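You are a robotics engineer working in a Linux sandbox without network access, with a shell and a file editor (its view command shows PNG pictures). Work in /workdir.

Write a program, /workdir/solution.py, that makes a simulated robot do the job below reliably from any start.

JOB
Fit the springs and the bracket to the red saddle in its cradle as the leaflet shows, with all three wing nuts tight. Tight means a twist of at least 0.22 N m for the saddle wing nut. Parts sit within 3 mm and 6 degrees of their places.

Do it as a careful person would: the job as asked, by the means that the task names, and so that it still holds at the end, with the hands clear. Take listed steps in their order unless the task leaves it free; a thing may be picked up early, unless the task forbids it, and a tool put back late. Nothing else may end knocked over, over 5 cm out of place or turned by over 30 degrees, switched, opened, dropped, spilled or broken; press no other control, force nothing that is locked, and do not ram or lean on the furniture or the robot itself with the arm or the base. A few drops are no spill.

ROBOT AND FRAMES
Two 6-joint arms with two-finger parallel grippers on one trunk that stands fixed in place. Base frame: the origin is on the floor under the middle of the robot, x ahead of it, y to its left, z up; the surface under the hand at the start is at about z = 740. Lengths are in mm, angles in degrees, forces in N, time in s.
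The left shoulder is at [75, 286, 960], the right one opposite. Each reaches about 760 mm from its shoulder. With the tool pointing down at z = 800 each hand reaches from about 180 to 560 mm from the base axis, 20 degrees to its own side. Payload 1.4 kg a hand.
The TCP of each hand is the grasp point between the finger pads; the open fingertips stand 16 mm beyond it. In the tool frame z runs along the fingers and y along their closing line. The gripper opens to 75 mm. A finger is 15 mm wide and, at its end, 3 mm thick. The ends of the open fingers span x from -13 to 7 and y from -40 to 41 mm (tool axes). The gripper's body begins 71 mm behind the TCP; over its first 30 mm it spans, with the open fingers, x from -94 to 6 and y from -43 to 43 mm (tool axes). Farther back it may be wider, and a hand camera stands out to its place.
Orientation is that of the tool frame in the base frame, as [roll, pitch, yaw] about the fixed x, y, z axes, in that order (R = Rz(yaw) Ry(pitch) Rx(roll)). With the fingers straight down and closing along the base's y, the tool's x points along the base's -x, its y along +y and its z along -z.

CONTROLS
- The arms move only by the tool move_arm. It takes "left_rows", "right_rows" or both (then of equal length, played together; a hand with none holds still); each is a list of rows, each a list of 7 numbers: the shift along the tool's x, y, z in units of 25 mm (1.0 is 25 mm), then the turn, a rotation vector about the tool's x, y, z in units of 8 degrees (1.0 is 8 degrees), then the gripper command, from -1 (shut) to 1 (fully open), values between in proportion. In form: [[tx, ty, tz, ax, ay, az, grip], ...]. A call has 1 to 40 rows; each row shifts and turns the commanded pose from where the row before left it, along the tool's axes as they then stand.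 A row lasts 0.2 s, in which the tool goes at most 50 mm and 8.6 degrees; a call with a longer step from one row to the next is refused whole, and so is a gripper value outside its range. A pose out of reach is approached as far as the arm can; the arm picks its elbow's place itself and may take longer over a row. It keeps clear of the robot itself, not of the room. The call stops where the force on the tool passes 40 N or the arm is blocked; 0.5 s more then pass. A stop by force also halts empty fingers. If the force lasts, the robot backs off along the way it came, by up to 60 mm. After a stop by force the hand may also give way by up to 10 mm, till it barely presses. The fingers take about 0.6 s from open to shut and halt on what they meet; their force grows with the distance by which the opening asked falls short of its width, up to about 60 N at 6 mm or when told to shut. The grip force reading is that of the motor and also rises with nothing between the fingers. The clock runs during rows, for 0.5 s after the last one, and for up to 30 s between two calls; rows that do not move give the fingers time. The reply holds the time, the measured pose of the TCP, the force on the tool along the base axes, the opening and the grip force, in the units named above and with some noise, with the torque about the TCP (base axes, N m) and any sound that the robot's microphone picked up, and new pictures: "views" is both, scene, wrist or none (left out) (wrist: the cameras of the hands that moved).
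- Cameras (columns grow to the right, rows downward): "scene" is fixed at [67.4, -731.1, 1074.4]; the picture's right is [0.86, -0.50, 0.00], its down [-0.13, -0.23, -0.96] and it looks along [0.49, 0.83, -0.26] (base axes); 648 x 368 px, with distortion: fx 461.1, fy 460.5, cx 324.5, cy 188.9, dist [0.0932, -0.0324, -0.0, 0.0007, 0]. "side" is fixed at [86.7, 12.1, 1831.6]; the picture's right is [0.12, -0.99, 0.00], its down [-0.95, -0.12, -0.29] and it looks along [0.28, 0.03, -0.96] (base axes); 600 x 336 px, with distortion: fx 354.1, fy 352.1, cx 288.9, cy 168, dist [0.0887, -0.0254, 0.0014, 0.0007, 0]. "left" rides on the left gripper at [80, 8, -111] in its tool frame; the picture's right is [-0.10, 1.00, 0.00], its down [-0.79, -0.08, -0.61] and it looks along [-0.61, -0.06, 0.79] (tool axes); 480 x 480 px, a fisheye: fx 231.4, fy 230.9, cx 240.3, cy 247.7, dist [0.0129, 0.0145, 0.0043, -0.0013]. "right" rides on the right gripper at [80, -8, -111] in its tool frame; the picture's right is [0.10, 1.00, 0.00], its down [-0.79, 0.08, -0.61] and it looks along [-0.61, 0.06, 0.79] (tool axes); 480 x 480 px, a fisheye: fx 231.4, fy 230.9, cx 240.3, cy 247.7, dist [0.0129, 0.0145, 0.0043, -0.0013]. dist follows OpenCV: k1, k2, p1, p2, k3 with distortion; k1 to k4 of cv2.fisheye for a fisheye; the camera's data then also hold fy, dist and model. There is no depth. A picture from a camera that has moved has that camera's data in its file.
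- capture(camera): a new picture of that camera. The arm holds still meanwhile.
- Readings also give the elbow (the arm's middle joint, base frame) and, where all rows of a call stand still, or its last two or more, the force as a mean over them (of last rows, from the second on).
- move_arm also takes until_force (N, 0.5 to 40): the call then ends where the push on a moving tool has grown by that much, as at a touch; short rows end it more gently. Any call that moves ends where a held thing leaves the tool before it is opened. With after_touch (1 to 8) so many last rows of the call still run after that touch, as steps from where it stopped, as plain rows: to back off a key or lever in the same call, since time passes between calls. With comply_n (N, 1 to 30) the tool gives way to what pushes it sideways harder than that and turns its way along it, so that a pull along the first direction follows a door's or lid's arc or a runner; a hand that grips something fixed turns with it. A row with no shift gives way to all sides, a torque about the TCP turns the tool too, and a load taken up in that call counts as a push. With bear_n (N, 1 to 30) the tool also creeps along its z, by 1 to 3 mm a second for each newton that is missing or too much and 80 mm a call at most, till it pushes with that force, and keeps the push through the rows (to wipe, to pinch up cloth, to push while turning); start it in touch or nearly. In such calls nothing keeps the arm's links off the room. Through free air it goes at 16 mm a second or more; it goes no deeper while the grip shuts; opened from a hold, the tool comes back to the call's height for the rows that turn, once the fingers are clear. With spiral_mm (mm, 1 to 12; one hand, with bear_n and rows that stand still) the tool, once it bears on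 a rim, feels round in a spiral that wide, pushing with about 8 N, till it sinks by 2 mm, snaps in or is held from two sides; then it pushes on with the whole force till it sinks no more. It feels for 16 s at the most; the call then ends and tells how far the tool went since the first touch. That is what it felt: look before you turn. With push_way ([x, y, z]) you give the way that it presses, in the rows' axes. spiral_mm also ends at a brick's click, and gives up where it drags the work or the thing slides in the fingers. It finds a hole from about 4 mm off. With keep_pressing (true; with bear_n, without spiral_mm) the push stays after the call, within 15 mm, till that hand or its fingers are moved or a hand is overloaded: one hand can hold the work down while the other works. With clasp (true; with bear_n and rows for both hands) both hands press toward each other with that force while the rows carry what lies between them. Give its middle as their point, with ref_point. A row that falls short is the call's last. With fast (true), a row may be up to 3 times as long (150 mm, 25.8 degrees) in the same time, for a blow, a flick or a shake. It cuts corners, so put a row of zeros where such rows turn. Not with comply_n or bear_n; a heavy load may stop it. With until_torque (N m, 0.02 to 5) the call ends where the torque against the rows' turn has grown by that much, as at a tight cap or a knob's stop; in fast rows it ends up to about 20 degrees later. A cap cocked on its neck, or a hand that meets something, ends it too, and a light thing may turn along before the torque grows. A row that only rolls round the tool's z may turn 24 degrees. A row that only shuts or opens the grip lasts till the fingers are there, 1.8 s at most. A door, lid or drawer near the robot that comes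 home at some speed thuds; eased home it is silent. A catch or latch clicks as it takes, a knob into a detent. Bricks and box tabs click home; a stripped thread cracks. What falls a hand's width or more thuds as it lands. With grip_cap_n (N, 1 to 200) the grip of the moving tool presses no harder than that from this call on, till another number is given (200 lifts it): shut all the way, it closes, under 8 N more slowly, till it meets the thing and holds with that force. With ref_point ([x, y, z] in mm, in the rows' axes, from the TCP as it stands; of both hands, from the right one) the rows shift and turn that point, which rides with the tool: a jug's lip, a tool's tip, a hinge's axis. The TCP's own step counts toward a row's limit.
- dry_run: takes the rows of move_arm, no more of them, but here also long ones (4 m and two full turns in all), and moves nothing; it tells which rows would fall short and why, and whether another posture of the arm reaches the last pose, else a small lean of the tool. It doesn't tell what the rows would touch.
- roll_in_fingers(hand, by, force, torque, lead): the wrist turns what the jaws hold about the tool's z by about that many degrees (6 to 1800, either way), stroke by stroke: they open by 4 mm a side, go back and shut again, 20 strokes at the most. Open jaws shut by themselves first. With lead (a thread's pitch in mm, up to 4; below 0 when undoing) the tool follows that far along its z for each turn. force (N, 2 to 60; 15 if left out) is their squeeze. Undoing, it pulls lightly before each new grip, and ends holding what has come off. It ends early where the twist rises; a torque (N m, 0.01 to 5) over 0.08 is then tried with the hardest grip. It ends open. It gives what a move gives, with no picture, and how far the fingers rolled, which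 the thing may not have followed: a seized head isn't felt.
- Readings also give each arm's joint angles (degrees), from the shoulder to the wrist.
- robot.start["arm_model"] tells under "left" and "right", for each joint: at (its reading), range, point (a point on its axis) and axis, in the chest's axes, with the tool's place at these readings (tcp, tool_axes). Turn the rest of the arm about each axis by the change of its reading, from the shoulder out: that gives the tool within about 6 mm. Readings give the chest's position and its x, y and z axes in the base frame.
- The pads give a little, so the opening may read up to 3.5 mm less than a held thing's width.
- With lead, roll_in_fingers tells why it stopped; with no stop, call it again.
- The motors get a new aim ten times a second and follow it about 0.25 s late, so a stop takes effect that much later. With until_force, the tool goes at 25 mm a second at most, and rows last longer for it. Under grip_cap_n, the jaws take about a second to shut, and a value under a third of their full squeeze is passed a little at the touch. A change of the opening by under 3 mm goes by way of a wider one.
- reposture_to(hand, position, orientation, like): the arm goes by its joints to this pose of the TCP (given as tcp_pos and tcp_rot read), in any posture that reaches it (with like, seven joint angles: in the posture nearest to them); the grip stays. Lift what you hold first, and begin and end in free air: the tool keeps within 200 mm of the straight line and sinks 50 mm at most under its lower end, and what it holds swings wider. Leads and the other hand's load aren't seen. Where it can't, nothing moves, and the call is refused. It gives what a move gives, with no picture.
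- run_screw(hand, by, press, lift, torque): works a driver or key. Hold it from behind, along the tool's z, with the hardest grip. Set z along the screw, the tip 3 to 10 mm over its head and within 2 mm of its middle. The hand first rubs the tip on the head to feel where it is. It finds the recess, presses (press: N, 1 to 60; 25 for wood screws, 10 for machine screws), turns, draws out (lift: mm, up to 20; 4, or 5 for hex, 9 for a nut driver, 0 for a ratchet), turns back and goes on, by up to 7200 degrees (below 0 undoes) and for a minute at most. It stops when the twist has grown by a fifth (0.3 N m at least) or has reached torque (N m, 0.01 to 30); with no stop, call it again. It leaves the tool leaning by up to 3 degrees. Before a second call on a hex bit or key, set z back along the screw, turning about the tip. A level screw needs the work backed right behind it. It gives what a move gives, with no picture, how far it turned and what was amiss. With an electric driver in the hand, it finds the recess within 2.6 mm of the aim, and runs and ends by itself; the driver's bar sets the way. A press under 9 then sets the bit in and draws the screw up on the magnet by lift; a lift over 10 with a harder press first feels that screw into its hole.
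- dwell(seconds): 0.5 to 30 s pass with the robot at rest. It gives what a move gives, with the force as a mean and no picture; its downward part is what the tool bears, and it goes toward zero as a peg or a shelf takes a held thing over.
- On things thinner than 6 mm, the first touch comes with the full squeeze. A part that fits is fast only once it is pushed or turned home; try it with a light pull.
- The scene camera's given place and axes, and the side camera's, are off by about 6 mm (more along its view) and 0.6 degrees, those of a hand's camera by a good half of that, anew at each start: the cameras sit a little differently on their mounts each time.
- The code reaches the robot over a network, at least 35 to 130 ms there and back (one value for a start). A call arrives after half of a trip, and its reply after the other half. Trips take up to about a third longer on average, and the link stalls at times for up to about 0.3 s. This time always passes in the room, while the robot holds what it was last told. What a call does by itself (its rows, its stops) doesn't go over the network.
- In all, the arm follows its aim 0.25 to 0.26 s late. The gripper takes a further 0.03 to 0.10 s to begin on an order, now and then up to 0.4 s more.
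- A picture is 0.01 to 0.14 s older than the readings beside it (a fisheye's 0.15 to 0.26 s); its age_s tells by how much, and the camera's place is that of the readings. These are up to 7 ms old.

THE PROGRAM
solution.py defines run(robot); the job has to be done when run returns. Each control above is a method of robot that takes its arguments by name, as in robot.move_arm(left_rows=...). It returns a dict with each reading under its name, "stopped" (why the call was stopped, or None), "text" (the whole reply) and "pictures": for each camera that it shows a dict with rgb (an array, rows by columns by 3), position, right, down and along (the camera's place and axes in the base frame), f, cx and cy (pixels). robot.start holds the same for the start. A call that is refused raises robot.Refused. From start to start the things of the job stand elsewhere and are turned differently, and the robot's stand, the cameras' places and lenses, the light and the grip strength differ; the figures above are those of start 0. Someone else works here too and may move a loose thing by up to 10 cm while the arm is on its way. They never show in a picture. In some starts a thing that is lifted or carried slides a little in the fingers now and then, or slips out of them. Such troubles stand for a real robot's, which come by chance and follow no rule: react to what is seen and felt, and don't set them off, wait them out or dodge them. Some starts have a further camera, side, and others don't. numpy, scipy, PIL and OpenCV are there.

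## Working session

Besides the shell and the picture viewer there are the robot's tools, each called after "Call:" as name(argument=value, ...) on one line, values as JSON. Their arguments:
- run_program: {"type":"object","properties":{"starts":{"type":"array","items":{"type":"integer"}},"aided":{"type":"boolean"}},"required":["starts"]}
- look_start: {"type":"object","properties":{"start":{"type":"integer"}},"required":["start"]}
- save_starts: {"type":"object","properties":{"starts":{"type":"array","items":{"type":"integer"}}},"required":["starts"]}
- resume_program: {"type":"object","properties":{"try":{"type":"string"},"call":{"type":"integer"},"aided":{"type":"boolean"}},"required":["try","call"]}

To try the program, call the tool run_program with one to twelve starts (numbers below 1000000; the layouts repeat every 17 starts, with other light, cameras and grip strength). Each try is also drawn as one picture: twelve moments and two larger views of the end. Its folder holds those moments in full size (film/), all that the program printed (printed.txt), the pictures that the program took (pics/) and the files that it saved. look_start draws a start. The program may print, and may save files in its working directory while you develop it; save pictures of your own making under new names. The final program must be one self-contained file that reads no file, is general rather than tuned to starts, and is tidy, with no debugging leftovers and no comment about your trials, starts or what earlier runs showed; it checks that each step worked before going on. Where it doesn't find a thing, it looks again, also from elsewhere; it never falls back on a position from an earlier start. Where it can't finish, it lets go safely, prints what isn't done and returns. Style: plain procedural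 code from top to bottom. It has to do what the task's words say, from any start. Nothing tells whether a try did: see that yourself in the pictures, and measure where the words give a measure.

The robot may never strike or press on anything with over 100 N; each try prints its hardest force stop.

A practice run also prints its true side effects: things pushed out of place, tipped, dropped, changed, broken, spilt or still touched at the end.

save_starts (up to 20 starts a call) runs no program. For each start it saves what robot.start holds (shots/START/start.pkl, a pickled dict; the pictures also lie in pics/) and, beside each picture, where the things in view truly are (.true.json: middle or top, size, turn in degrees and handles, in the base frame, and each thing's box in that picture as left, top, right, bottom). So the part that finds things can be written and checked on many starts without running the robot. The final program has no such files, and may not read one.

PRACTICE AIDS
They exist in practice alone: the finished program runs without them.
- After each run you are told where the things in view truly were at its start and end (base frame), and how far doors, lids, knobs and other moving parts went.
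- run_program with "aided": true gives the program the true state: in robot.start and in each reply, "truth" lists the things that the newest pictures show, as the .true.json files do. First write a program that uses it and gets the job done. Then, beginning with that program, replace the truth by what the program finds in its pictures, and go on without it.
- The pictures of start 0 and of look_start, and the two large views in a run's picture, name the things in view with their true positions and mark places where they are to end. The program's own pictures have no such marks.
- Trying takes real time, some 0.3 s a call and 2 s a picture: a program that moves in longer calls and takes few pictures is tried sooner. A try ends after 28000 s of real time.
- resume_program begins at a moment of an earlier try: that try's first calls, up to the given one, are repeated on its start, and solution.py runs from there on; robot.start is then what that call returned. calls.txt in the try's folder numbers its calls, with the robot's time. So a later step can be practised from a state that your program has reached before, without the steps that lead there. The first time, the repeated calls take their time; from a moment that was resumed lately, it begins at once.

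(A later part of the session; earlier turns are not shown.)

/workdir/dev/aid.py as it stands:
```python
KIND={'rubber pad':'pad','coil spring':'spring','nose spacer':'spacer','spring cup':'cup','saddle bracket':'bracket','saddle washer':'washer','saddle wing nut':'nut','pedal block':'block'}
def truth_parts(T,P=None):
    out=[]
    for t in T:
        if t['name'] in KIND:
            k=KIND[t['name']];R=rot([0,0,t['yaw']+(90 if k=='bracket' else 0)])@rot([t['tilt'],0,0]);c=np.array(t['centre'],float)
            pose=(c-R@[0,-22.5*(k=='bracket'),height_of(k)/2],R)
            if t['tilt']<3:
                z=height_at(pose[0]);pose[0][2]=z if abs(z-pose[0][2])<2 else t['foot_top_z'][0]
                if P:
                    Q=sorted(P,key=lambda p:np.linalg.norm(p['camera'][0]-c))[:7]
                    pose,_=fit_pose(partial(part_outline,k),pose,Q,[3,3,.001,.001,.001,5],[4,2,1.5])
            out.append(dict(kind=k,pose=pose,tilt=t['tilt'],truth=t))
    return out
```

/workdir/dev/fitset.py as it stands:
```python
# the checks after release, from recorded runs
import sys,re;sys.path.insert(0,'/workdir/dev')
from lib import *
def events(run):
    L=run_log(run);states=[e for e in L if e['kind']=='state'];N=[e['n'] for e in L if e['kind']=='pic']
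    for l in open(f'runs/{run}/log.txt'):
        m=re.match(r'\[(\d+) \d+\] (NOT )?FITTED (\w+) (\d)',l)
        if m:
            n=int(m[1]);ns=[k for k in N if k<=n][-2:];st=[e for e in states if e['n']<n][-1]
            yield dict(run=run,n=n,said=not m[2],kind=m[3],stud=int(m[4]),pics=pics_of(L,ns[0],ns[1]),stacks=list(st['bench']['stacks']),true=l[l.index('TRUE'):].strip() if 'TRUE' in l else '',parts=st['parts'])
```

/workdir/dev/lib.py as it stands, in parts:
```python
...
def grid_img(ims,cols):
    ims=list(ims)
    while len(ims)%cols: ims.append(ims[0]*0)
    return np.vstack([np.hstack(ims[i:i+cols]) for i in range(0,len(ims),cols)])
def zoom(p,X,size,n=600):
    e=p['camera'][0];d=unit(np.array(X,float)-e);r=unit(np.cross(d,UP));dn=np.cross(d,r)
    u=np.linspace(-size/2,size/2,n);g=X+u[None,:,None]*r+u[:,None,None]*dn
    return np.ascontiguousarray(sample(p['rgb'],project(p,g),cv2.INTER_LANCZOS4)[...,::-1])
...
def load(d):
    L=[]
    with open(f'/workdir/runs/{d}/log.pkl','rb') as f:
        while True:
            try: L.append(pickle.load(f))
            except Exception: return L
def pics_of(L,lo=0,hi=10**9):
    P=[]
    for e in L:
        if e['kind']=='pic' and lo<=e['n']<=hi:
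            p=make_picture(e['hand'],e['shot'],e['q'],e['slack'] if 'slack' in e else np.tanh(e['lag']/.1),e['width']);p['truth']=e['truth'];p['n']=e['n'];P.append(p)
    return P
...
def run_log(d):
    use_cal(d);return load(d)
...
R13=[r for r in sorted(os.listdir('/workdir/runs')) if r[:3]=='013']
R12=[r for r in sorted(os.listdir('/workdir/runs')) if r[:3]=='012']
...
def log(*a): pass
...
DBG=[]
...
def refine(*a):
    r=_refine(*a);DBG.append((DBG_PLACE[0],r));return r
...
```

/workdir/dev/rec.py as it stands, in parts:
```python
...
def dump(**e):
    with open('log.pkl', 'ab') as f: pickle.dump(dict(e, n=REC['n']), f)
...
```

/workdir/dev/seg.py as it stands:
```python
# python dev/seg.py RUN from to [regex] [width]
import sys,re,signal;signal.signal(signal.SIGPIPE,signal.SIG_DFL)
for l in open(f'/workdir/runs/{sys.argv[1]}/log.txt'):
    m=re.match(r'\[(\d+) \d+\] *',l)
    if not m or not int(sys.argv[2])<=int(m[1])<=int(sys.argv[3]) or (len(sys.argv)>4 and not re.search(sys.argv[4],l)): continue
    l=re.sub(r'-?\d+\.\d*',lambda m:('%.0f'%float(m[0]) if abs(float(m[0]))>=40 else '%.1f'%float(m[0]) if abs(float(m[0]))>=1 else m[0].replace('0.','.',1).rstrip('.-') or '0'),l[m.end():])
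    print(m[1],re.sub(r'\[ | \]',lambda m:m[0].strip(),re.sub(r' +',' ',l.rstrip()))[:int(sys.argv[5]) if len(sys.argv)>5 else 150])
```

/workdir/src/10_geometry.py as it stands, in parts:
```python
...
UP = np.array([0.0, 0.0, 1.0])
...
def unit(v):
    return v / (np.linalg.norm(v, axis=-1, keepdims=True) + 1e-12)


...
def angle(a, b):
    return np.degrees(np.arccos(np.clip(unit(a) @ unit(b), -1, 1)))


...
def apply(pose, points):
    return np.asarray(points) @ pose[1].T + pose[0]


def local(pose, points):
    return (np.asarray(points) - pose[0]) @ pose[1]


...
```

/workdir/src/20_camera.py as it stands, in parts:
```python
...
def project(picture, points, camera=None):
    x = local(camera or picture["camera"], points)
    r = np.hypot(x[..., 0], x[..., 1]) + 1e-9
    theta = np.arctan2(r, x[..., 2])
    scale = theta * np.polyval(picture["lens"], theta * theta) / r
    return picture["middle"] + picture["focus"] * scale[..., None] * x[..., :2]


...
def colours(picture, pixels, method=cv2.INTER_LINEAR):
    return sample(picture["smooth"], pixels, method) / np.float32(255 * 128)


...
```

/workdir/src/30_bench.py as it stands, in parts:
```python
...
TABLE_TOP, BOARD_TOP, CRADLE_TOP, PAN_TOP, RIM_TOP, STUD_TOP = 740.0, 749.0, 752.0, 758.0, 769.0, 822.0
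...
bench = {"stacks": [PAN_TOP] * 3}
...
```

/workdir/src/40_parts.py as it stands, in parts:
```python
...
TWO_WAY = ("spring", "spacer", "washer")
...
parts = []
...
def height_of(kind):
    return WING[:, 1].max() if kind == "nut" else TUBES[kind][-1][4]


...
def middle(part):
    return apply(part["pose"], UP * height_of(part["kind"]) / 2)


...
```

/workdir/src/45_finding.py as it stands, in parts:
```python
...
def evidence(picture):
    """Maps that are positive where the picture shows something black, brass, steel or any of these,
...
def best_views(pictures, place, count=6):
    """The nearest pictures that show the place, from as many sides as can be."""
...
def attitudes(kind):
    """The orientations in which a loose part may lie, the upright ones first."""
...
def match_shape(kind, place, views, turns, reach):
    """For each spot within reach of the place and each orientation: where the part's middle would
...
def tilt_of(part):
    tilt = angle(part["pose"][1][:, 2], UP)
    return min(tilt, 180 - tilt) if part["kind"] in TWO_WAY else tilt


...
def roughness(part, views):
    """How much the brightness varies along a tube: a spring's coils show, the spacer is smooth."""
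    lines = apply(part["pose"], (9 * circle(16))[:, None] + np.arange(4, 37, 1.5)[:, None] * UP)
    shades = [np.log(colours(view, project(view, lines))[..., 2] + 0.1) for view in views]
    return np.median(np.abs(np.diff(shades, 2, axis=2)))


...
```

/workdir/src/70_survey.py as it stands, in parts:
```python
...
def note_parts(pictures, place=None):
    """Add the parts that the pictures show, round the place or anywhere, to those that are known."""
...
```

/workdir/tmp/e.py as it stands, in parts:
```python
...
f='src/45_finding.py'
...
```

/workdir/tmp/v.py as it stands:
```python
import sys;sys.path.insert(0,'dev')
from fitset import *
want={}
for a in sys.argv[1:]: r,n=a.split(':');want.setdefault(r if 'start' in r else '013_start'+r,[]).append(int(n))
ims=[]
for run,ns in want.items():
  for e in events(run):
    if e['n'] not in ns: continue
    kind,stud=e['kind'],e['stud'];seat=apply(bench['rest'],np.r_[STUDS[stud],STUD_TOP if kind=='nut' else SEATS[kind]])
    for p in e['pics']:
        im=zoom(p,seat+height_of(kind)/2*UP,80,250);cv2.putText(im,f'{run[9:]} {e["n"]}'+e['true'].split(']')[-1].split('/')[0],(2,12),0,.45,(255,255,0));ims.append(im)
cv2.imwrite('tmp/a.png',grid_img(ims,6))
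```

```bash
cd /workdir; cat > dev/t_look.py <<'E'
# replay the close looks of runs against the truth: python dev/t_look.py RUNS|0|1 [-v]
import sys,re;sys.path.insert(0,'dev')
from lib import *
exec(open('dev/aid.py').read())
V='-v' in sys.argv
A=[a for a in sys.argv[1:] if a[0]!='-']
R14=[r for r in sorted(os.listdir('runs')) if r[:3]=='014']
tot=np.zeros(4,int)
for d in ((R14+R13)[int(A[0])::2] if A[0] in '01' else A[:1]):
    L=run_log(d)
    looks=[(int(m[1]),np.array(m[2].split(),float)) for m in re.finditer(r'\[(\d+) \d+\] LOOK \[(.*?)\]',open(f'runs/{d}/log.txt').read())]
    seen=[]
    for n,place in looks:
        if len(A)>1 and str(n) not in A[1:]: continue
        if sum(np.linalg.norm(place-s)<10 for s in seen)>1: continue
        seen.append(place)
        st=[e for e in L if e['kind']=='state' and e['n']<=n][-1]
        parts[:]=[dict(p) for p in st['parts']];bench.update(st['bench']);bench['saddle']=bench['rest']
        P=pics_of(L,n+1,n+14)[:4]
        if len(P)<2: continue
        T={}
        for p in P:
            for t in p['truth']:
                if t['name'] in KIND and not any(k[0]==t['name'] and np.abs(np.array(k[1])-t['centre']).max()<4 for k in T): T[t['name'],tuple(t['centre'])]=t
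        T=list(T.values());place=np.r_[place[:2],BOARD_TOP+8]
        parts[:]=[p for p in parts if 'stud' in p or p['kind']=='bracket' or (np.linalg.norm((middle(p)-place)[:2])>10 and any(np.linalg.norm(t['centre']-middle(p))<8 for t in T))]
        old=list(parts);DBG.clear();note_parts(P,place);F=[p for p in parts if not any(p is o for o in old)]
        sh=lambda g:'%s%s d%d t%.0f g%.0f s%.2f'%(g['kind'],middle(g).round().astype(int).tolist(),np.linalg.norm((middle(g)-place)[:2]),tilt_of(g),g.get('area',0),g['support'])
        out=[];used=set()
        for g in F:
            i=min(range(len(T)),key=lambda i:np.linalg.norm(T[i]['centre']-middle(g)));t=T[i];e=np.linalg.norm(t['centre']-middle(g))
            tl=tilt_of(g);tt=min(t['tilt'],180-t['tilt']) if g['kind'] in TWO_WAY else t['tilt']
            ok=KIND[t['name']]==g['kind'] and e<7 and abs(tl-tt)<10
            if e<15: used.add(i)
            tot[0 if ok else 1 if e<15 else 2]+=1
            if V or not ok: out.append('  '+sh(g)+(' TRUE %s %s %d'%(KIND[t['name']],t['centre'],t['tilt']) if e<25 else ' FALSE'))
        for i,t in enumerate(T):
            if i not in used and np.linalg.norm((t['centre']-place)[:2])<70 and 'bracket' not in t['name'] and not any(np.linalg.norm(t['centre']-middle(p))<15 for p in parts):
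                out.append('  MISSED %s %s t%d d%d'%(t['name'],t['centre'],t['tilt'],np.linalg.norm((t['centre']-place)[:2])));tot[3]+=1
        if V: out+=['     %s: %s'%(p.round(),sh(k)) for p,k in DBG if 'area' in k and np.linalg.norm((p-place)[:2])<50]
        if out: print(d[4:],n,place[:2].round(),'\n'.join(out),flush=True)
print('ok, wrong, false, missed',tot)
E
export OMP_NUM_THREADS=1 OPENBLAS_NUM_THREADS=1; (timeout 560 python dev/t_look.py 0 > tmp/look0.txt 2>&1 &  timeout 560 python dev/t_look.py 1 > tmp/look1.txt 2>&1; wait); wc -l tmp/look?.txt; grep -c FALSE tmp/look?.txt;  grep -v FALSE tmp/look0.txt tmp/look1.txt -h | cut -c1-150 | head -90
```

```text
  16 tmp/look0.txt
  64 tmp/look1.txt
  80 total
tmp/look0.txt:7
tmp/look1.txt:19
start222 103 [505. -64.]   nut[560, -138, 760] d92 t0 g45 s0.26 TRUE washer [570.0, -147.0, 750.0] 0
start222 163 [ 560. -138.]   spring[518, -97, 763] d59 t90 g360 s0.33 TRUE spring [517.0, -115.0, 769.0] 0
start224 200 [655. -71.]   MISSED spring cup [649.0, -79.0, 748.0] t38 d10
start224 303 [373.  -0.]   nut[376, 2, 748] d2 t97 g322 s0.27 TRUE nut [378.0, 1.0, 749.0] 85
start229 327 [ 275. -109.]   spacer[367, -167, 762] d108 t90 g277 s0.29 TRUE washer [367.0, -154.0, 750.0] 0
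Traceback (most recent call last):
  File "/workdir/dev/t_look.py", line 31, in <module>
    i=min(range(len(T)),key=lambda i:np.linalg.norm(T[i]['centre']-middle(g)));t=T[i];e=np.linalg.norm(t['centre']-middle(g))
ValueError: min() iterable argument is empty
start223 333 [658. 437.]   bracket[672, 439, 777] d14 t0 g0 s0.51 TRUE bracket [652.0, 433.0, 777.0] 0
start223 342 [598. 429.]   bracket[674, 440, 777] d76 t0 g0 s0.55 TRUE bracket [652.0, 433.0, 777.0] 0
start223 350 [560. 425.]   bracket[672, 440, 777] d113 t0 g0 s0.58 TRUE bracket [652.0, 433.0, 777.0] 0
start223 360 [742. 399.]   bracket[674, 437, 777] d78 t0 g0 s0.60 TRUE bracket [652.0, 433.0, 777.0] 0
start226 100 [467.  68.]   MISSED saddle wing nut [485.0, 62.0, 768.0] t81 d18
  spacer[464, -67, 762] d132 t90 g201 s0.27 TRUE washer [469.0, -57.0, 750.0] 0
  MISSED saddle wing nut [464.0, 67.0, 832.0] t0 d1
  nut[487, 72, 770] d130 t0 g152 s0.30 TRUE nut [484.0, 63.0, 768.0] 81
  nut[434, -5, 758] d54 t74 g92 s0.38 TRUE nut [432.0, -1.0, 756.0] 43
start226 294 [432.  -2.]   nut[521, 13, 758] d90 t116 g49 s0.41 TRUE nut [515.0, 14.0, 757.0] 145
  spacer[479, -67, 770] d117 t0 g280 s0.19 TRUE washer [469.0, -57.0, 750.0] 0
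  nut[429, -10, 751] d99 t0 g80 s0.22 TRUE nut [432.0, -1.0, 756.0] 43
  MISSED saddle wing nut [477.0, 73.0, 846.0] t3 d43
  MISSED saddle wing nut [518.0, 18.0, 757.0] t136 d28
  MISSED saddle wing nut [485.0, 74.0, 846.0] t3 d38
start226 346 [477.  52.]   spacer[464, -67, 762] d120 t90 g255 s0.26 TRUE washer [469.0, -57.0, 750.0] 0
  nut[435, 1, 755] d66 t23 g59 s0.22 TRUE nut [432.0, -1.0, 756.0] 43
  MISSED saddle wing nut [468.0, 68.0, 844.0] t2 d18
start226 354 [388.  70.]   nut[433, 2, 760] d81 t65 g115 s0.28 TRUE nut [432.0, -1.0, 756.0] 43
  spacer[515, 15, 765] d137 t90 g220 s0.23 TRUE nut [518.0, 18.0, 757.0] 136
start226 419 [413. -30.]   nut[411, -22, 751] d7 t176 g201 s0.29 TRUE nut [410.0, -21.0, 751.0] 163
start226 449 [453. 562.]   nut[456, 560, 748] d3 t101 g304 s0.26 TRUE nut [452.0, 562.0, 748.0] 90
start226 506 [456. 561.]   nut[457, 561, 747] d1 t118 g318 s0.24 TRUE nut [452.0, 562.0, 748.0] 90
start226 516 [519.  17.]   spring[532, 7, 764] d15 t46 g525 s0.20 TRUE spring [535.0, 3.0, 762.0] 58
  nut[518, 16, 759] d0 t118 g98 s0.21 TRUE nut [518.0, 18.0, 757.0] 136
start226 563 [440.  53.]   spacer[461, -71, 762] d126 t90 g202 s0.23 TRUE washer [469.0, -57.0, 750.0] 0
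  nut[518, 17, 759] d86 t118 g150 s0.31 TRUE nut [518.0, 18.0, 757.0] 136
  MISSED saddle wing nut [465.0, 68.0, 839.0] t1 d28
start233 85 [ 415. -232.]   MISSED nose spacer [413.0, -231.0, 771.0] t0 d2
start204 67 [488. 531.]   bracket[492, 551, 777] d20 t0 g0 s0.73 TRUE bracket [487.0, 528.0, 777.0] 0
start204 76 [498. 608.]   bracket[491, 551, 777] d57 t0 g0 s0.68 TRUE bracket [487.0, 528.0, 777.0] 0
start204 84 [467. 626.]   bracket[491, 551, 777] d79 t0 g0 s0.70 TRUE bracket [487.0, 528.0, 777.0] 0
start204 94 [539. 615.]   bracket[492, 551, 777] d79 t0 g0 s0.74 TRUE bracket [487.0, 528.0, 777.0] 0
start204 103 [ 648. -155.]   pad[647, -155, 753] d0 t18 g408 s0.51 TRUE pad [646.0, -154.0, 753.0] 28
  nut[729, -133, 748] d84 t101 g102 s0.37 TRUE spring [739.0, -126.0, 760.0] 0
start204 112 [494. 572.]   bracket[492, 551, 777] d20 t0 g0 s0.70 TRUE bracket [487.0, 528.0, 777.0] 0
start204 197 [350. -67.]   spacer[451, -133, 762] d120 t90 g294 s0.17 TRUE washer [460.0, -151.0, 750.0] 0
  nut[505, -217, 771] d112 t119 g66 s0.18 TRUE spacer [502.0, -207.0, 771.0] 0
start204 263 [459. -36.]   nut[420, -148, 760] d118 t0 g63 s0.25 TRUE washer [410.0, -165.0, 750.0] 0
  nut[473, -146, 760] d94 t0 g80 s0.19 TRUE washer [460.0, -151.0, 750.0] 0
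start208 358 [409. 251.]   MISSED coil spring [408.0, 252.0, 786.0] t0 d0
  nut[519, -210, 763] d123 t42 g81 s0.27 TRUE washer [534.0, -216.0, 750.0] 0
start219 66 [327. -57.]   nut[320, -187, 766] d130 t66 g221 s0.35 TRUE spring [324.0, -204.0, 769.0] 0
start219 541 [405. 255.]   nut[430, 121, 770] d136 t0 g148 s0.36 TRUE spring [431.0, 139.0, 772.0] 90
ok, wrong, false, missed [90 15 39  9]
```

```bash
cd /workdir; export OMP_NUM_THREADS=1 OPENBLAS_NUM_THREADS=1; python dev/t_look.py 014_start233 85 -v | cut -c1-150; python dev/t_look.py 014_start224 200 -v | cut -c1-150; cat > tmp/t.py.new <<'E'
import sys;sys.path.insert(0,'dev')
from lib import *
ims=[]
for d,n,X in (('014_start233',85,[413,-231,771]),('014_start224',200,[649,-79,748])):
    L=run_log(d);P=pics_of(L,n+1,n+14)[:4];X=np.array(X,float)
    ims+=[zoom(p,X,90,250) for p in P]
    for p in P:
        e=evidence(p).astype(float);q=dict(p,rgb=np.uint8(np.clip(128+1.2*e[...,[1,2,3]],0,255)))
        ims.append(zoom(q,X,90,250))
cv2.imwrite('tmp/a.png',grid_img(ims,4))
E
mv tmp/t.py.new tmp/u.py; rm -f tmp/a.png; python tmp/u.py
```

```text
start233 85 [ 415. -232.]   cup[376, -140, 745] d99 t0 g254 s0.57 TRUE cup [374.0, -138.0, 745.0] 0
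  MISSED nose spacer [413.0, -231.0, 771.0] t0 d2
     [ 415. -231.  787.]: spring[415, -232, 769] d0 t0 g86 s0.24
     [ 415. -231.  787.]: spring[408, -221, 769] d13 t0 g-266 s0.05
     [ 460. -222.  752.]: nut[461, -220, 768] d46 t0 g94 s0.16
     [ 460. -222.  752.]: nut[460, -220, 762] d46 t2 g125 s0.19
     [ 460. -222.  752.]: spring[449, -212, 771] d38 t90 g-375 s0.08
     [ 460. -222.  752.]: spring[450, -215, 765] d38 t83 g-287 s0.10
     [ 460. -222.  752.]: nut[461, -218, 757] d47 t98 g111 s0.15
     [ 460. -222.  752.]: nut[460, -218, 763] d47 t41 g133 s0.15
     [ 460. -222.  752.]: nut[461, -218, 756] d47 t118 g104 s0.16
     [ 460. -222.  752.]: nut[461, -219, 760] d47 t70 g131 s0.14
     [ 460. -222.  752.]: washer[461, -222, 750] d46 t0 g125 s0.36
     [ 460. -222.  752.]: nut[457, -218, 756] d43 t118 g108 s0.17
     [ 460. -222.  752.]: nut[457, -219, 765] d43 t137 g123 s0.22
     [ 460. -222.  752.]: spring[459, -216, 777] d46 t0 g-303 s0.10
     [ 460. -222.  752.]: spring[464, -224, 771] d49 t21 g-274 s0.10
ok, wrong, false, missed [1 0 0 1]
start224 200 [655. -71.]   MISSED spring cup [649.0, -79.0, 748.0] t38 d10
     [645. -82. 752.]: cup[649, -83, 745] d13 t1 g-3 s0.21
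     [645. -82. 752.]: cup[649, -82, 748] d12 t45 g76 s0.37
     [654. -79. 743.]: cup[651, -82, 745] d12 t1 g0 s0.28
ok, wrong, false, missed [0 0 0 1]
```

View /workdir/tmp/a.png

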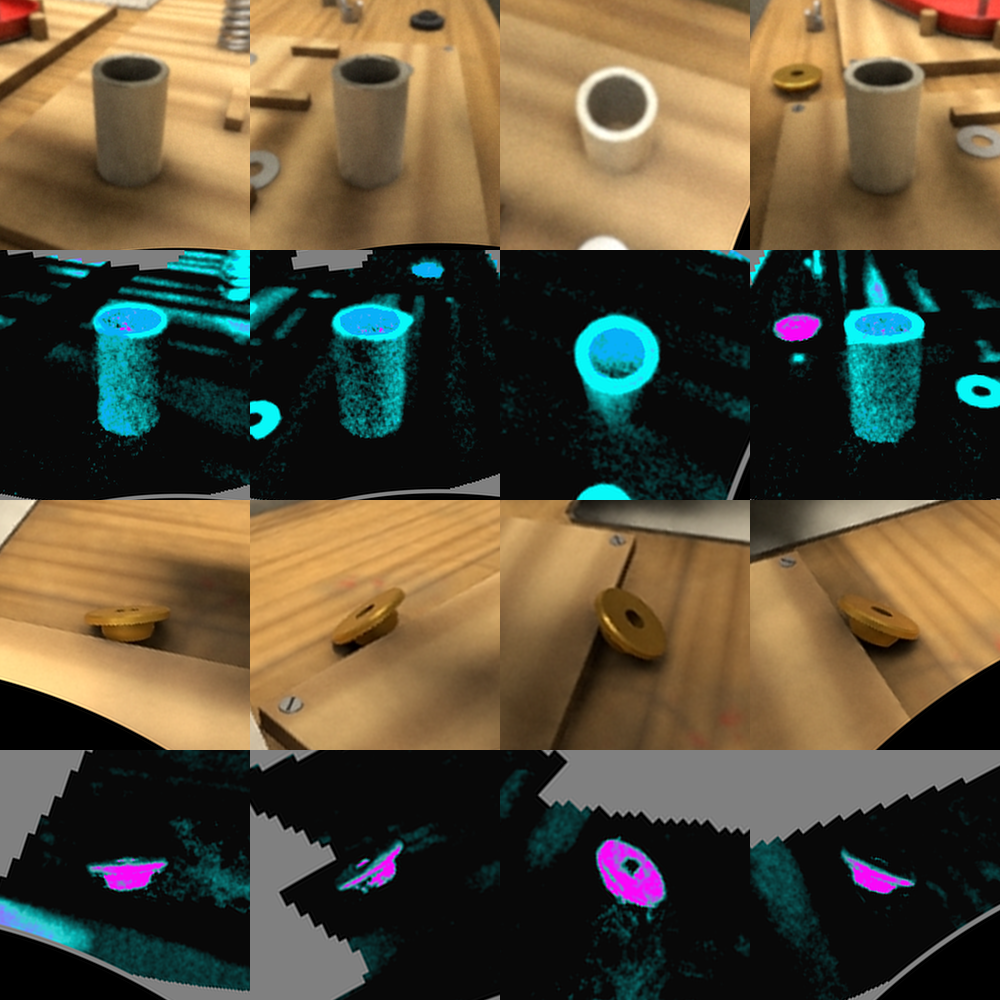

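```bash
cd /workdir; export OMP_NUM_THREADS=1 OPENBLAS_NUM_THREADS=1; cat > tmp/u.py <<'E'
import sys,re;sys.path.insert(0,'dev')
from lib import *
exec(open('dev/aid.py').read())
R14=[r for r in sorted(os.listdir('runs')) if r[:3]=='014']
D=[]
def grab(part,views):
    out=[]
    for v in views:
        e=local(part['pose'],v['camera'][0]);f=unit(e*[1,1,0]);s=np.cross(UP,f)
        a=np.radians(np.linspace(-50,50,15));ring=11*(np.cos(a)[:,None]*f+np.sin(a)[:,None]*s)
        lines=apply(part['pose'],ring[:,None]+np.arange(3,37,1.0)[:,None]*UP)
        out.append((colours(v,project(v,lines)),angle(e-20*UP,UP),np.linalg.norm(e)))
    return out
for d in R12+R13+R14:
  try:
    L=run_log(d);S=[e for e in L if e['kind']=='state']
    looks=[(int(m[1]),np.array(m[2].split(),float)) for m in re.finditer(r'\[(\d+) \d+\] LOOK \[(.*?)\]',open(f'runs/{d}/log.txt').read())]
    for n,place in [(0,None)]+looks:
        P=pics_of(L,n+1,n+14)[:4] if n else pics_of(L,0,S[0]['n'])
        if len(P)<2: continue
        T={}
        for p in P:
            for t in p['truth']:
                if t['name'] in ('coil spring','nose spacer') and not any(k[0]==t['name'] and np.abs(np.array(k[1])-t['centre']).max()<4 for k in T): T[t['name'],tuple(t['centre'])]=t
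        for t in T.values():
            if t['centre'][2]>780 or (n and np.linalg.norm((t['centre']-place)[:2])>60): continue
            c=np.array(t['centre'],float);kind=KIND[t['name']];views=best_views(P,c)
            if len(views)<2: continue
            turns=attitudes(kind);turns=turns[np.abs(angle(turns[:,:,2],UP)-t['tilt'])<15]
            spots,gain=match_shape(kind,c,views,turns,4);i,j=np.unravel_index(gain.argmax(),gain.shape)
            part=refine(kind,(spots[i,j]-turns[j][:,2]*height_of(kind)/2,turns[j]),views,None if t['tilt']>3 else t['foot_top_z'][0])
            D.append(dict(d=d,n=n,kind=kind,tilt=t['tilt'],old=roughness(part,views),G=grab(part,views),sup=part['support']))
  except Exception as e: print(d,repr(e))
pickle.dump(D,open('tmp/rough.pkl','wb'));print(len(D))
E
timeout 570 python tmp/u.py; cat tmp/ringopt.txt
```

```text
012_start114 IndexError('list index out of range')
014_start228 IndexError('index 0 is out of bounds for axis 0 with size 0')
159
0 0.66 theta=24.83 beside=4.66 land=5.11 press=1.32 pull0=0.54 pull=3.96 amp=1.83 period=4.65 n1=22.98 amp1=1.60 n2=8.98 amp2=0.72 pull2=2.52 deep=4.57 over=-0.01 pull3=1.16 press2=1.19
1 0.78 theta=24.39 beside=3.98 land=4.60 press=1.33 pull0=0.58 pull=3.84 amp=1.93 period=4.52 n1=23.47 amp1=1.69 n2=10.17 amp2=0.91 pull2=2.36 deep=4.47 over=-0.00 pull3=1.00 press2=1.30
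2 0.76 theta=24.21 beside=4.48 land=4.27 press=1.19 pull0=0.60 pull=3.75 amp=2.00 period=4.55 n1=24.98 amp1=1.74 n2=10.75 amp2=0.84 pull2=2.67 deep=4.92 over=0.02 pull3=1.04 press2=1.59
3 0.80 theta=24.89 beside=4.49 land=4.35 press=1.11 pull0=0.44 pull=3.70 amp=2.04 period=4.75 n1=25.63 amp1=1.90 n2=10.25 amp2=0.73 pull2=2.54 deep=4.78 over=0.03 pull3=1.05 press2=1.79
```

```bash
cd /workdir; export OMP_NUM_THREADS=1 OPENBLAS_NUM_THREADS=1; cat > tmp/u.py <<'E'
import pickle,numpy as np
np.set_printoptions(suppress=True,precision=1,linewidth=200)
D=pickle.load(open('tmp/rough.pkl','rb'))
def rep(name,f):
    v=np.array([f(d) for d in D])*1000;sp=np.array([d['kind']=='spring' for d in D])
    print('%-28s'%name,'spacer top',np.sort(v[~sp])[-4:],'med %.1f'%np.median(v[~sp]),'| spring low',np.sort(v[sp])[:5],'med %.1f'%np.median(v[sp]),' ratio %.2f'%(np.sort(v[sp])[:3].mean()/np.sort(v[~sp])[-3:].mean()))
    return v
rep('old',lambda d:d['old'])
for ch,w in (('b',[0,0,1]),('rgb',[.33,.33,.33])):
  for lag in (2,3):
    for grp in (1,5,15):
        def per(d):
            out=[]
            for c,a,r in d['G']:
                s=np.log(c@np.array(w)+.1).reshape(-1,grp,c.shape[1]).mean(1)
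                out.append(np.abs(s[:,2*lag:]-2*s[:,lag:-lag]+s[:,:-2*lag]))
            return np.array(out)
        rep(f'{ch} lag{lag} grp{grp} med',lambda d:np.median(per(d)))
        rep(f'{ch} lag{lag} grp{grp} maxview',lambda d:np.median(per(d),axis=(1,2)).max())
        rep(f'{ch} lag{lag} grp{grp} side',lambda d:np.average(np.median(per(d),axis=(1,2)),weights=[(np.sin(np.radians(a))/r*100)**4 for c,a,r in d['G']]))
E
python tmp/u.py
```

```text
old                          spacer top [17.2 17.3 20.4 22.6] med 7.7 | spring low [24.8 26.  30.1 32.6 34.1] med 120.8  ratio 1.34
b lag2 grp1 med              spacer top [16.7 16.7 19.7 20.7] med 8.0 | spring low [35.4 38.8 42.4 43.2 43.5] med 187.9  ratio 2.04
b lag2 grp1 maxview          spacer top [23.4 24.3 27.7 29.3] med 14.0 | spring low [150.8 159.5 168.6 173.8 183.6] med 381.7  ratio 5.89
b lag2 grp1 side             spacer top [21.4 21.4 27.1 28.2] med 10.8 | spring low [ 72.9 104.8 130.4 131.9 133.9] med 305.2  ratio 4.01
b lag2 grp5 med              spacer top [9.  9.4 9.4 9.5] med 5.5 | spring low [33.2 33.4 36.  38.3 39.8] med 158.5  ratio 3.63
b lag2 grp5 maxview          spacer top [13.1 13.2 13.6 14.5] med 9.0 | spring low [135.4 152.9 159.1 169.6 176.7] med 364.0  ratio 10.83
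b lag2 grp5 side             spacer top [11.7 12.3 12.7 13.1] med 7.0 | spring low [ 65.7 100.6 121.7 121.7 123.3] med 274.5  ratio 7.56
b lag2 grp15 med             spacer top [6.  6.  6.2 7. ] med 3.8 | spring low [23.2 26.8 29.2 37.1 38.9] med 130.9  ratio 4.11
b lag2 grp15 maxview         spacer top [10.8 11.2 14.  17.8] med 6.9 | spring low [129.1 147.3 154.1 155.3 160.6] med 336.9  ratio 10.01
b lag2 grp15 side            spacer top [8.1 8.4 8.6 8.8] med 4.8 | spring low [ 72.4  96.3 101.2 107.2 110.2] med 249.6  ratio 10.48
b lag3 grp1 med              spacer top [20.2 20.7 23.7 24.4] med 12.9 | spring low [65.8 70.5 70.6 77.4 85. ] med 276.2  ratio 3.01
b lag3 grp1 maxview          spacer top [29.4 30.7 31.  33. ] med 19.8 | spring low [219.9 227.5 249.  254.6 267.6] med 545.9  ratio 7.35
b lag3 grp1 side             spacer top [24.8 29.4 29.7 30.9] med 15.6 | spring low [114.9 156.5 196.9 198.5 201.8] med 434.4  ratio 5.20
b lag3 grp5 med              spacer top [12.4 12.7 14.  16.1] med 9.0 | spring low [60.3 61.1 65.  71.1 74.8] med 231.8  ratio 4.35
b lag3 grp5 maxview          spacer top [20.3 21.2 21.5 26.2] med 14.0 | spring low [200.4 203.1 242.4 243.9 251.5] med 537.4  ratio 9.36
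b lag3 grp5 side             spacer top [15.7 17.2 19.  20.8] med 10.7 | spring low [101.8 155.6 176.9 177.5 181. ] med 398.4  ratio 7.63
b lag3 grp15 med             spacer top [ 8.6  8.9  9.5 10.7] med 6.4 | spring low [42.6 45.6 61.  62.4 65.5] med 196.9  ratio 5.12
b lag3 grp15 maxview         spacer top [18.6 21.3 30.6 36.1] med 10.7 | spring low [182.5 221.1 240.4 240.7 243.4] med 507.1  ratio 7.31
b lag3 grp15 side            spacer top [11.9 12.4 13.1 13.8] med 7.3 | spring low [129.6 148.9 155.7 156.1 168.5] med 379.6  ratio 11.03
rgb lag2 grp1 med            spacer top [12.  12.  14.9 16.1] med 6.3 | spring low [31.2 33.3 36.  36.8 37.3] med 160.4  ratio 2.34
rgb lag2 grp1 maxview        spacer top [16.6 16.8 20.9 22.3] med 11.4 | spring low [126.  135.1 143.3 150.3 151.5] med 336.2  ratio 6.74
rgb lag2 grp1 side           spacer top [15.4 15.6 20.5 21.5] med 8.7 | spring low [ 61.7  89.6 110.2 112.2 112.5] med 264.3  ratio 4.54
rgb lag2 grp5 med            spacer top [7.1 7.2 7.5 7.5] med 4.4 | spring low [29.1 29.5 32.1 32.3 33.4] med 138.3  ratio 4.09
rgb lag2 grp5 maxview        spacer top [10.8 11.2 11.4 13.3] med 7.1 | spring low [116.9 132.1 138.4 140.3 150.5] med 315.9  ratio 10.80
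rgb lag2 grp5 side           spacer top [ 9.2  9.3  9.9 10.3] med 5.7 | spring low [ 57.4  86.2 101.1 101.5 103.7] med 227.1  ratio 8.28
rgb lag2 grp15 med           spacer top [4.6 4.8 5.1 5.2] med 3.2 | spring low [18.5 24.2 24.9 30.8 31.5] med 116.0  ratio 4.47
rgb lag2 grp15 maxview       spacer top [ 7.9  8.1 17.1 20. ] med 5.4 | spring low [ 92.  124.  131.  137.4 142.3] med 279.0  ratio 7.67
rgb lag2 grp15 side          spacer top [6.2 6.2 6.4 7.5] med 3.7 | spring low [ 64.1  84.3  84.7  86.1 101. ] med 219.1  ratio 11.58
rgb lag3 grp1 med            spacer top [15.4 15.8 17.7 18.9] med 10.7 | spring low [57.7 59.1 59.7 65.9 73.3] med 231.5  ratio 3.37
rgb lag3 grp1 maxview        spacer top [24.7 25.  25.4 26.2] med 16.7 | spring low [183.  190.  210.8 223.2 234.4] med 442.6  ratio 7.62
rgb lag3 grp1 side           spacer top [20.7 22.8 23.8 24.3] med 12.6 | spring low [ 96.7 134.1 166.8 167.5 171.5] med 370.1  ratio 5.60
rgb lag3 grp5 med            spacer top [ 9.8  9.9 10.4 11.6] med 7.4 | spring low [52.7 53.  55.4 63.  66.6] med 203.6  ratio 5.05
rgb lag3 grp5 maxview        spacer top [15.9 16.7 19.8 22.3] med 11.3 | spring low [172.1 172.6 205.  212.9 216.4] med 443.6  ratio 9.34
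rgb lag3 grp5 side           spacer top [14.  14.4 14.7 16.4] med 9.0 | spring low [ 88.2 131.2 149.3 151.6 155.7] med 327.8  ratio 8.11
rgb lag3 grp15 med           spacer top [7.9 7.9 7.9 9.1] med 5.6 | spring low [33.7 39.8 51.6 52.3 54.1] med 174.0  ratio 5.02
rgb lag3 grp15 maxview       spacer top [16.2 17.7 31.6 42.1] med 8.9 | spring low [135.9 177.1 202.7 209.3 211. ] med 404.2  ratio 5.65
rgb lag3 grp15 side          spacer top [11.7 11.7 12.  12.6] med 6.3 | spring low [114.3 125.3 126.9 130.6 145.3] med 317.0  ratio 10.10
```

```bash
cd /workdir; export OMP_NUM_THREADS=1 OPENBLAS_NUM_THREADS=1; head -8 tmp/u.py > tmp/v.py; cat >> tmp/v.py <<'E'
for lag in (2,3):
    def per(d):
        s=np.array([np.log(c[...,2]+.1).mean(0) for c,a,r in d['G']]);return np.abs(s[:,2*lag:]-2*s[:,lag:-lag]+s[:,:-2*lag])
    rep(f'lag{lag} second',lambda d:np.sort(np.median(per(d),axis=1))[-2])
    for pc in (60,70): rep(f'lag{lag} p{pc}',lambda d:np.percentile(per(d),pc))
    rep(f'lag{lag} viewp70',lambda d:np.percentile(np.median(per(d),axis=1),70))
E
python tmp/v.py; python dev/seg.py 014_start222 0 70 found 120; python dev/seg.py 014_start223 0 70 found 120|tail -8
```

```text
old                          spacer top [17.2 17.3 20.4 22.6] med 7.7 | spring low [24.8 26.  30.1 32.6 34.1] med 120.8  ratio 1.34
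lag2 second                  spacer top [8.3 8.4 8.8 9.6] med 4.8 | spring low [24.4 48.7 53.6 56.1 58.2] med 247.8  ratio 4.73
lag2 p60                     spacer top [8.3 8.3 8.8 9.4] med 5.1 | spring low [32.8 37.9 47.1 55.3 58.1] med 183.4  ratio 4.43
lag2 p70                     spacer top [11.6 11.7 12.  12.9] med 6.7 | spring low [55.4 59.9 70.7 73.9 83.6] med 244.8  ratio 5.08
lag2 viewp70                 spacer top [7.6 7.9 8.9 9.7] med 4.8 | spring low [45.6 57.7 66.1 66.5 67.9] med 233.5  ratio 6.39
lag3 second                  spacer top [12.3 12.4 14.2 15.1] med 7.9 | spring low [ 48.5  72.5  72.7 105.7 108.7] med 347.7  ratio 4.65
lag3 p60                     spacer top [11.5 12.  12.6 12.9] med 8.3 | spring low [51.4 68.5 90.1 94.6 99.1] med 281.0  ratio 5.60
lag3 p70                     spacer top [16.1 20.8 21.2 22.3] med 11.1 | spring low [ 79.2  97.3 119.6 128.1 134.4] med 366.5  ratio 4.61
lag3 viewp70                 spacer top [11.6 11.6 11.7 11.9] med 8.2 | spring low [ 90.9  94.4  94.9 110.7 114.9] med 347.2  ratio 7.96
67 found spacer [505 -64 758] tilt 70 sup .77 area 999 rough 5.9
67 found pad [383 94 746] tilt .00 sup .77 area 593 rough 13.2
67 found pad [367 -13.2 746] tilt .00 sup .76 area 581 rough 14.7
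67 found pad [358 -148 749] tilt 21.8 sup .81 area 559 rough 14.4
67 found spring [519 -115 769] tilt .00 sup .49 area 693 rough 106
67 found spring [753 -185 760] tilt .00 sup .67 area 746 rough 76
67 found cup [509 -313 745] tilt .00 sup .57 area 366 rough 11.1
67 found cup [567 -336 745] tilt .00 sup .59 area 363 rough 13.9
67 found washer [571 -147 750] tilt .00 sup .66 area 200 rough 9.2
67 found washer [526 -209 750] tilt .00 sup .63 area 225 rough 8.2
67 found washer [421 -111 750] tilt .00 sup .57 area 235 rough 7.2
67 found nut [759 -137 752] tilt .00 sup .72 area 95 rough 24.6
67 found nut [362 -97 753] tilt 44 sup .67 area 106 rough 27.2
67 found nut [522 -257 760] tilt .00 sup .63 area 124 rough 17.1
65 found washer [509 -215 750] tilt .00 sup .64 area 243 rough 7.9
65 found washer [553 -203 750] tilt .00 sup .63 area 218 rough 10.6
65 found washer [500 -285 750] tilt .00 sup .61 area 223 rough 6.6
65 found nut [371 -337 747] tilt 118 sup .47 area 368 rough 8.6
65 found nut [399 -375 752] tilt .00 sup .59 area 184 rough 13.5
65 found nut [347 -217 752] tilt .00 sup .51 area 207 rough 11.5
65 found pad [560 425 746] tilt .00 sup .20 area 211 rough 6.8
65 found pad [742 399 749] tilt 10.5 sup .26 area 191 rough 12.1
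```

```bash
cd /workdir; for d in runs/01[234]_*; do awk -v d=${d#runs/} '/PLAN|CLEAR/{k=$4} /TIGHTEN/{k="tighten"} /left the tool/{ if (k!="tighten") print d, k, $1, $7, "after:", prev} {prev=$1" "$3" "$4}' $d/log.txt; done; grep -h -i "slip\|slid" runs/01[34]_*/*.txt | grep -v "^\[" | head -5; ls runs/014_start236
```

```text
012_start103 washer [1114 11 after: [1113 PUT ON
012_start103 washer [1971 8 after: [1970 PUT ON
012_start105 pad [113 1 after: [112 held pad
012_start105 pad [169 30 after: [168 SET DOWN
012_start106 pad [657 9 after: [656 SET DOWN
012_start106 spring [906 7 after: [905 SET DOWN
013_start208 spring [301 8 after: [299 PUT ON
013_start208 spring [352 14 after: [350 RETRY 
013_start217 bracket [718 9 after: [717 PUT ON
013_start218 bracket [511 13 after: [510 PUT ON
013_start220 pad [130 6 after: [127 RETRY 
014_start236 cup [339 1 after: [338 spot cup
calls.txt
film
film.png
log.pkl
log.txt
pics
printed.txt
solution.py
```

```bash
cd /workdir; python dev/seg.py 013_start217 700 760 . 140 | head -24;  python dev/seg.py 013_start218 495 560 . 140 | head -24; grep -c "shut" runs/01[234]_*/log.txt | awk -F: '{s+=$2} END{print s}'; grep -c "PUT ON bracket" runs/01[234]_*/log.txt | awk -F: '{s+=$2} END{print s}'
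```

```text
700 lowered [.31 -1.2 -.73] [-.3 0 .3] 29.5
708 saddle [.04 .37 0] .07 sup .51
708 FITTED cup 1 [-.58 -.13 1.6] tilt 1.5 sup .68 TRUE [2, -2, -1] z799 t0/2
708 PLAN bracket 2 [467 479 777] tilt .00 left grip 10.3 lean 27.5 w 22.4 True 14.3
710 loose bracket [.21 .57 0] sup .70 TRUE [2, -3, 0] z740 t0/0
713 down [.46 -.1 -.43] [-.2 -.7 -.1] trim [.12 .19 -.31 -.01 .11 .18]
715 shut 21.2 22.4 [.96 .2 .16] [-.8 -.4 -.1]
716 lifted [-.69 -.78 25.4] [.3 0 -5.2]
717 held bracket w 21.2 sup .77 [.19 .24 1.3] [.59 .83 -.07] TRUE [0, -3, 1] z764 t1/2
717 PUT ON bracket 2 3.9 [-20.6 38.1 84 32.4 -3.4 -3.7]
718 STOPPED stopped in row 9 (left hand): the held thing left the tool; the commanded pose is now the measured one
719 LOST
722 LOOK [517 377 850]
731 PLAN bracket 2 [461 472 777] tilt .00 left grip 10.3 lean 27.5 w 22.4 True 14.3
733 loose bracket [-.09 .81 0] sup .34 TRUE [2, 3, 0] z740 t0/0
736 down [-1.2 -.04 -2.1] [.1 -.3 .9] trim [.03 .16 -.31 .15 -.11 .09]
738 shut 21.2 22.4 [-1.1 .49 -1.8] [.1 .1 .3]
739 lifted [-2.4 -.35 24.5] [-.3 .2 -4.2]
740 held bracket w 21.2 sup .81 [.52 .18 .95] [.78 .82 .28] TRUE [-1, -3, 1] z764 t1/2
740 PUT ON bracket 2 3.9 [-20.6 38.1 85 32.1 -3.5 -4.1]
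744 held bracket w 21.2 sup .85 [.03 .2 .22] [.11 -.1 .13] TRUE [-1, -3, 0] z834 t15/15
744 saddle [.65 .25 .3] .22 sup .68
747 landed [3.0 .33 -.68] [1.4 .6 1.1] trim [-.11 .14 .05 -.24 -.26 0]
748 level [-3.9 .29 -11.3] [1.2 -1.8 -2.4]
501 saddle [-.19 -.46 0] -1.2 sup .50
501 FITTED cup 1 [-.48 .54 .66] tilt 1.0 sup .70 TRUE [0, -2, 0] z799 t0/1
501 PLAN bracket 2 [437 565 777] tilt .00 left grip 11.2 lean 5.0 w 22.4 True 15.9
503 loose bracket [.32 1.3 0] sup .70 TRUE [1, -2, 0] z740 t0/0
506 down [1.4 .58 1.9] [1.3 -.6 -.4] trim [.02 .2 -.24 .06 .05 -.01]
508 shut 21.2 22.4 [1.0 .35 2.2] [.4 .5 -.4]
509 lifted [-.48 -.57 25.1] [0 -.4 -4.9]
510 held bracket w 21.2 sup .77 [-.54 -.56 1.1] [-.21 1.3 .29] TRUE [-1, -1, 0] z760 t1/1
510 PUT ON bracket 2 4.8 [-8.2 24.4 102 47 -5.6 -51]
511 STOPPED stopped in row 13 (left hand): the held thing left the tool; the commanded pose is now the measured one
512 LOST
515 LOOK [441 440 841]
524 PLAN bracket 2 [441 521 777] tilt .00 left grip 11.1 lean 7.5 w 22.4 True 16.1
526 loose bracket [.26 2.2 0] sup .72 TRUE [0, -1, 0] z740 t0/0
529 down [.44 -.09 -.33] [-.8 0 .2] trim [.09 .26 -.37 .33 .17 .11]
531 shut 21.2 22.4 [.64 -.32 -.09] [1.3 .1 .5]
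532 lifted [-2.1 -1.6 24.4] [-.8 -.4 -4.6]
533 held bracket w 21.2 sup .77 [-.16 -.32 1.2] [.23 1.3 .16] TRUE [-2, -1, -1] z761 t1/2
533 PUT ON bracket 2 5.0 [-9.9 23.5 104 43 -5.5 -32.3]
537 held bracket w 21.2 sup .84 [-.13 .35 .24] [.21 -.01 .06] TRUE [-1, -2, 0] z834 t15/14
537 saddle [-.4 .56 .23] -1.2 sup .67
541 landed [3.4 -.09 -.73] [-.4 -1.3 .3] trim [-.05 -.23 .11 .3 -.18 .14]
542 level [-2.2 -.84 -9.8] [1.5 -2.5 -3.1]
543 sunk [-.83 .06 -12.7] [.1 -.4 -1.3]
349
14
```

```bash
cd /workdir; for d in runs/014_*; do python dev/seg.py ${d#runs/} 0 3000 'pulled|turned' 90 | tr '\n' ' ' | cut -c1-420; echo; done;  python dev/seg.py 014_start227 279 350 . 140
```

```text
407 turned [.82 .53 -.72] [.9 -1.1 3.4] [.15 0 .02] 408 pulled 1.9 [-.5 .9 -4.0] 

93 turned [1.9 1.4 -2.0] [-1.2 -1.1 .5] [.17 -.01 .02] 94 pulled 4.2 [-3.2 -1.2 -4.5] 

446 turned [.66 -.01 -2.0] [-1.9 -.3 2.6] [.1 -.05 .05] 447 pulled 2.3 [-2.9 .6 -6.3] 

81 turned [-1.1 -1.5 .56] [1.3 -1.4 3.6] [.02 .03 -.01] 82 pulled 6.1 [-.6 .3 -.7] 90 turned [-1.8 -2.0 -.01] [-1.2 -.1 3.5] [.05 -.02 .02] 91 pulled 3.4 [-.7 -.1 -.2] 131 turned [-.79 -.05 -1.8] [-1.3 -1.9 .2] [-.04 -.06 .03] 132 pulled 1.2 [1.0 -.3 -4.1] 191 turned [-1.0 -.04 11.3] [-3.4 -2.9 5.0] [.01 -.01 .05] 192 pulled 2.7 [-1.3 -1.5 -.5] 

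269 turned [-.04 -.01 -1.6] [.7 0 4.6] [-.04 -.02 .03] 270 pulled 1.9 [-1.2 -.5 -4.0] 

113 turned [.28 .07 -.98] [-2.0 .2 3.3] [.06 -.16 .03] 114 pulled 2.0 [1.8 -.4 -5.1] 

526 turned [.51 -.51 .61] [-1.4 -1.9 2.4] [.03 -.01 .02] 527 pulled 9.2 [-.3 -.4 -1.3] 537 turned [-1.7 -.74 -.96] [-1.0 -2.0 2.3] [.09 .06 .07] 538 pulled 3.1 [-1.9 -.1 -4.8] 

170 turned [-.07 -1.8 .42] [-2.2 .4 2.9] [.05 .02 .03] 171 pulled 4.8 [1.2 .3 -.4] 180 turned [-.95 .6 -1.3] [-1.6 .8 .8] [.01 -.15 .03] 181 pulled 2.5 [-4.3 .4 -5.6] 


183 turned [-.02 .64 -2.5] [-4.4 1.3 3.1] [.02 -.2 .05] 184 pulled 2.0 [-.8 1.1 -5.8] 

83 turned [.18 -.84 -1.7] [.5 -.8 3.7] [.05 -.03 .03] 84 pulled 1.5 [-3.1 .2 -6.3] 

279 saddle [1.7 .26 0] .04 sup .64
279 saddle [-.18 .29 .08] .12 sup .66
279 saddle [.15 -.68 .24] -.03 sup .65
279 seat nut [.44 -.17 -2.2] tilt .64 sup .68 match .55 .50 TRUE [0, -1, -1] z821 t0/0
279 FITTED nut 0 TRUE [0, -1, -1] z821 t0/0
279 TIGHTEN 0 ('left', 15, np.float64(-96), np.float64(84))
283 stroke 0 w 40 41 askew .15 by 145 short .27 turns .60 [-.36 .07 1.1] [-3.0 .6 0] .02
287 stroke 1 w 40 40 askew -.01 by 180 short .12 turns 1.1 [-.09 -.27 2.1] [-.7 .5 -.7] .04
291 stroke 2 w 41 41 askew -.08 by 180 short .22 turns 1.6 [-.1 -.32 2.0] [-3.3 -.4 -.5] .04
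295 stroke 3 w 40 40 askew -.12 by 180 short .03 turns 2.1 [-.37 -.77 2.8] [-1.7 0 -.4] .04
299 stroke 4 w 41 41 askew -.10 by 180 short .22 turns 2.6 [.01 .3 2.0] [-1.6 -.1 .1] .09
303 stroke 5 w 41 41 askew .00 by 180 short .05 turns 3.1 [-.05 .31 .97] [-4.1 -.2 -1.0] .07
307 stroke 6 w 40 40 askew -.10 by 180 short .21 turns 3.6 [-.45 .49 2.3] [-1.6 0 .5] .07
311 stroke 7 w 41 41 askew -.30 by 180 short .15 turns 4.1 [-.95 -.18 1.0] [-2.0 .6 .6] .04
315 stroke 8 w 40 40 askew -.10 by 180 short .12 turns 4.6 [-.16 -1.1 2.4] [-4.7 .3 -.2] .05
319 stroke 9 w 41 40 askew -.04 by 180 short -.04 turns 5.1 [-1.0 -.07 1.2] [-.1 .2 .9] .08
323 STOPPED stopped in row 11 (left hand): the held thing left the tool; the commanded pose is now the measured one
324 stroke 10 w 40 26.6 askew .02 by 77 short 103 turns 5.3 [-1.1 .01 3.7] [-.7 .2 -.5] -.04
326 twist 1.5 -.77 [.29 .13 .11] 25.8
327 twist 2.5 -1.6 [.33 .22 .19] 25.8
328 twist 3.5 -2.5 [.4 .14 .14] 25.8
329 twist 4.5 -3.4 [.42 .2 .19] 25.8
330 twist 5.5 -4.3 [.42 .21 .19] 25.6
331 twist 6.5 -5.4 [.44 .19 .15] 25.6
332 twist 7.5 -6.3 [.44 .19 .18] 25.6
333 twist 8.5 -7.3 [.51 .21 .2] 25.6
334 twist 9.5 -8.5 [.55 .25 .2] 25.6
335 twist 10.5 -9.5 [.53 .18 .19] 25.5
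336 twist 11.5 -10.4 [.5 .14 .22] 25.5
341 STOPPED stopped in row 6 (left hand): the torque grew by the amount asked; the commanded pose is now the measured one
342 stroke 11 w 17.6 16.8 askew 7.9 by 8.7 short 176 turns 5.3 [-1.4 .57 .14] [1.4 -.3 .6] .13
344 twist 1.5 .02 [.24 -.1 .45] 15.1
345 twist 2.5 -.20 [.21 -.11 .55] 15.1
349 TIGHT TRUE [-1, -1, -1] z815 t0/0
349 END real 1083 s, pics 64
```

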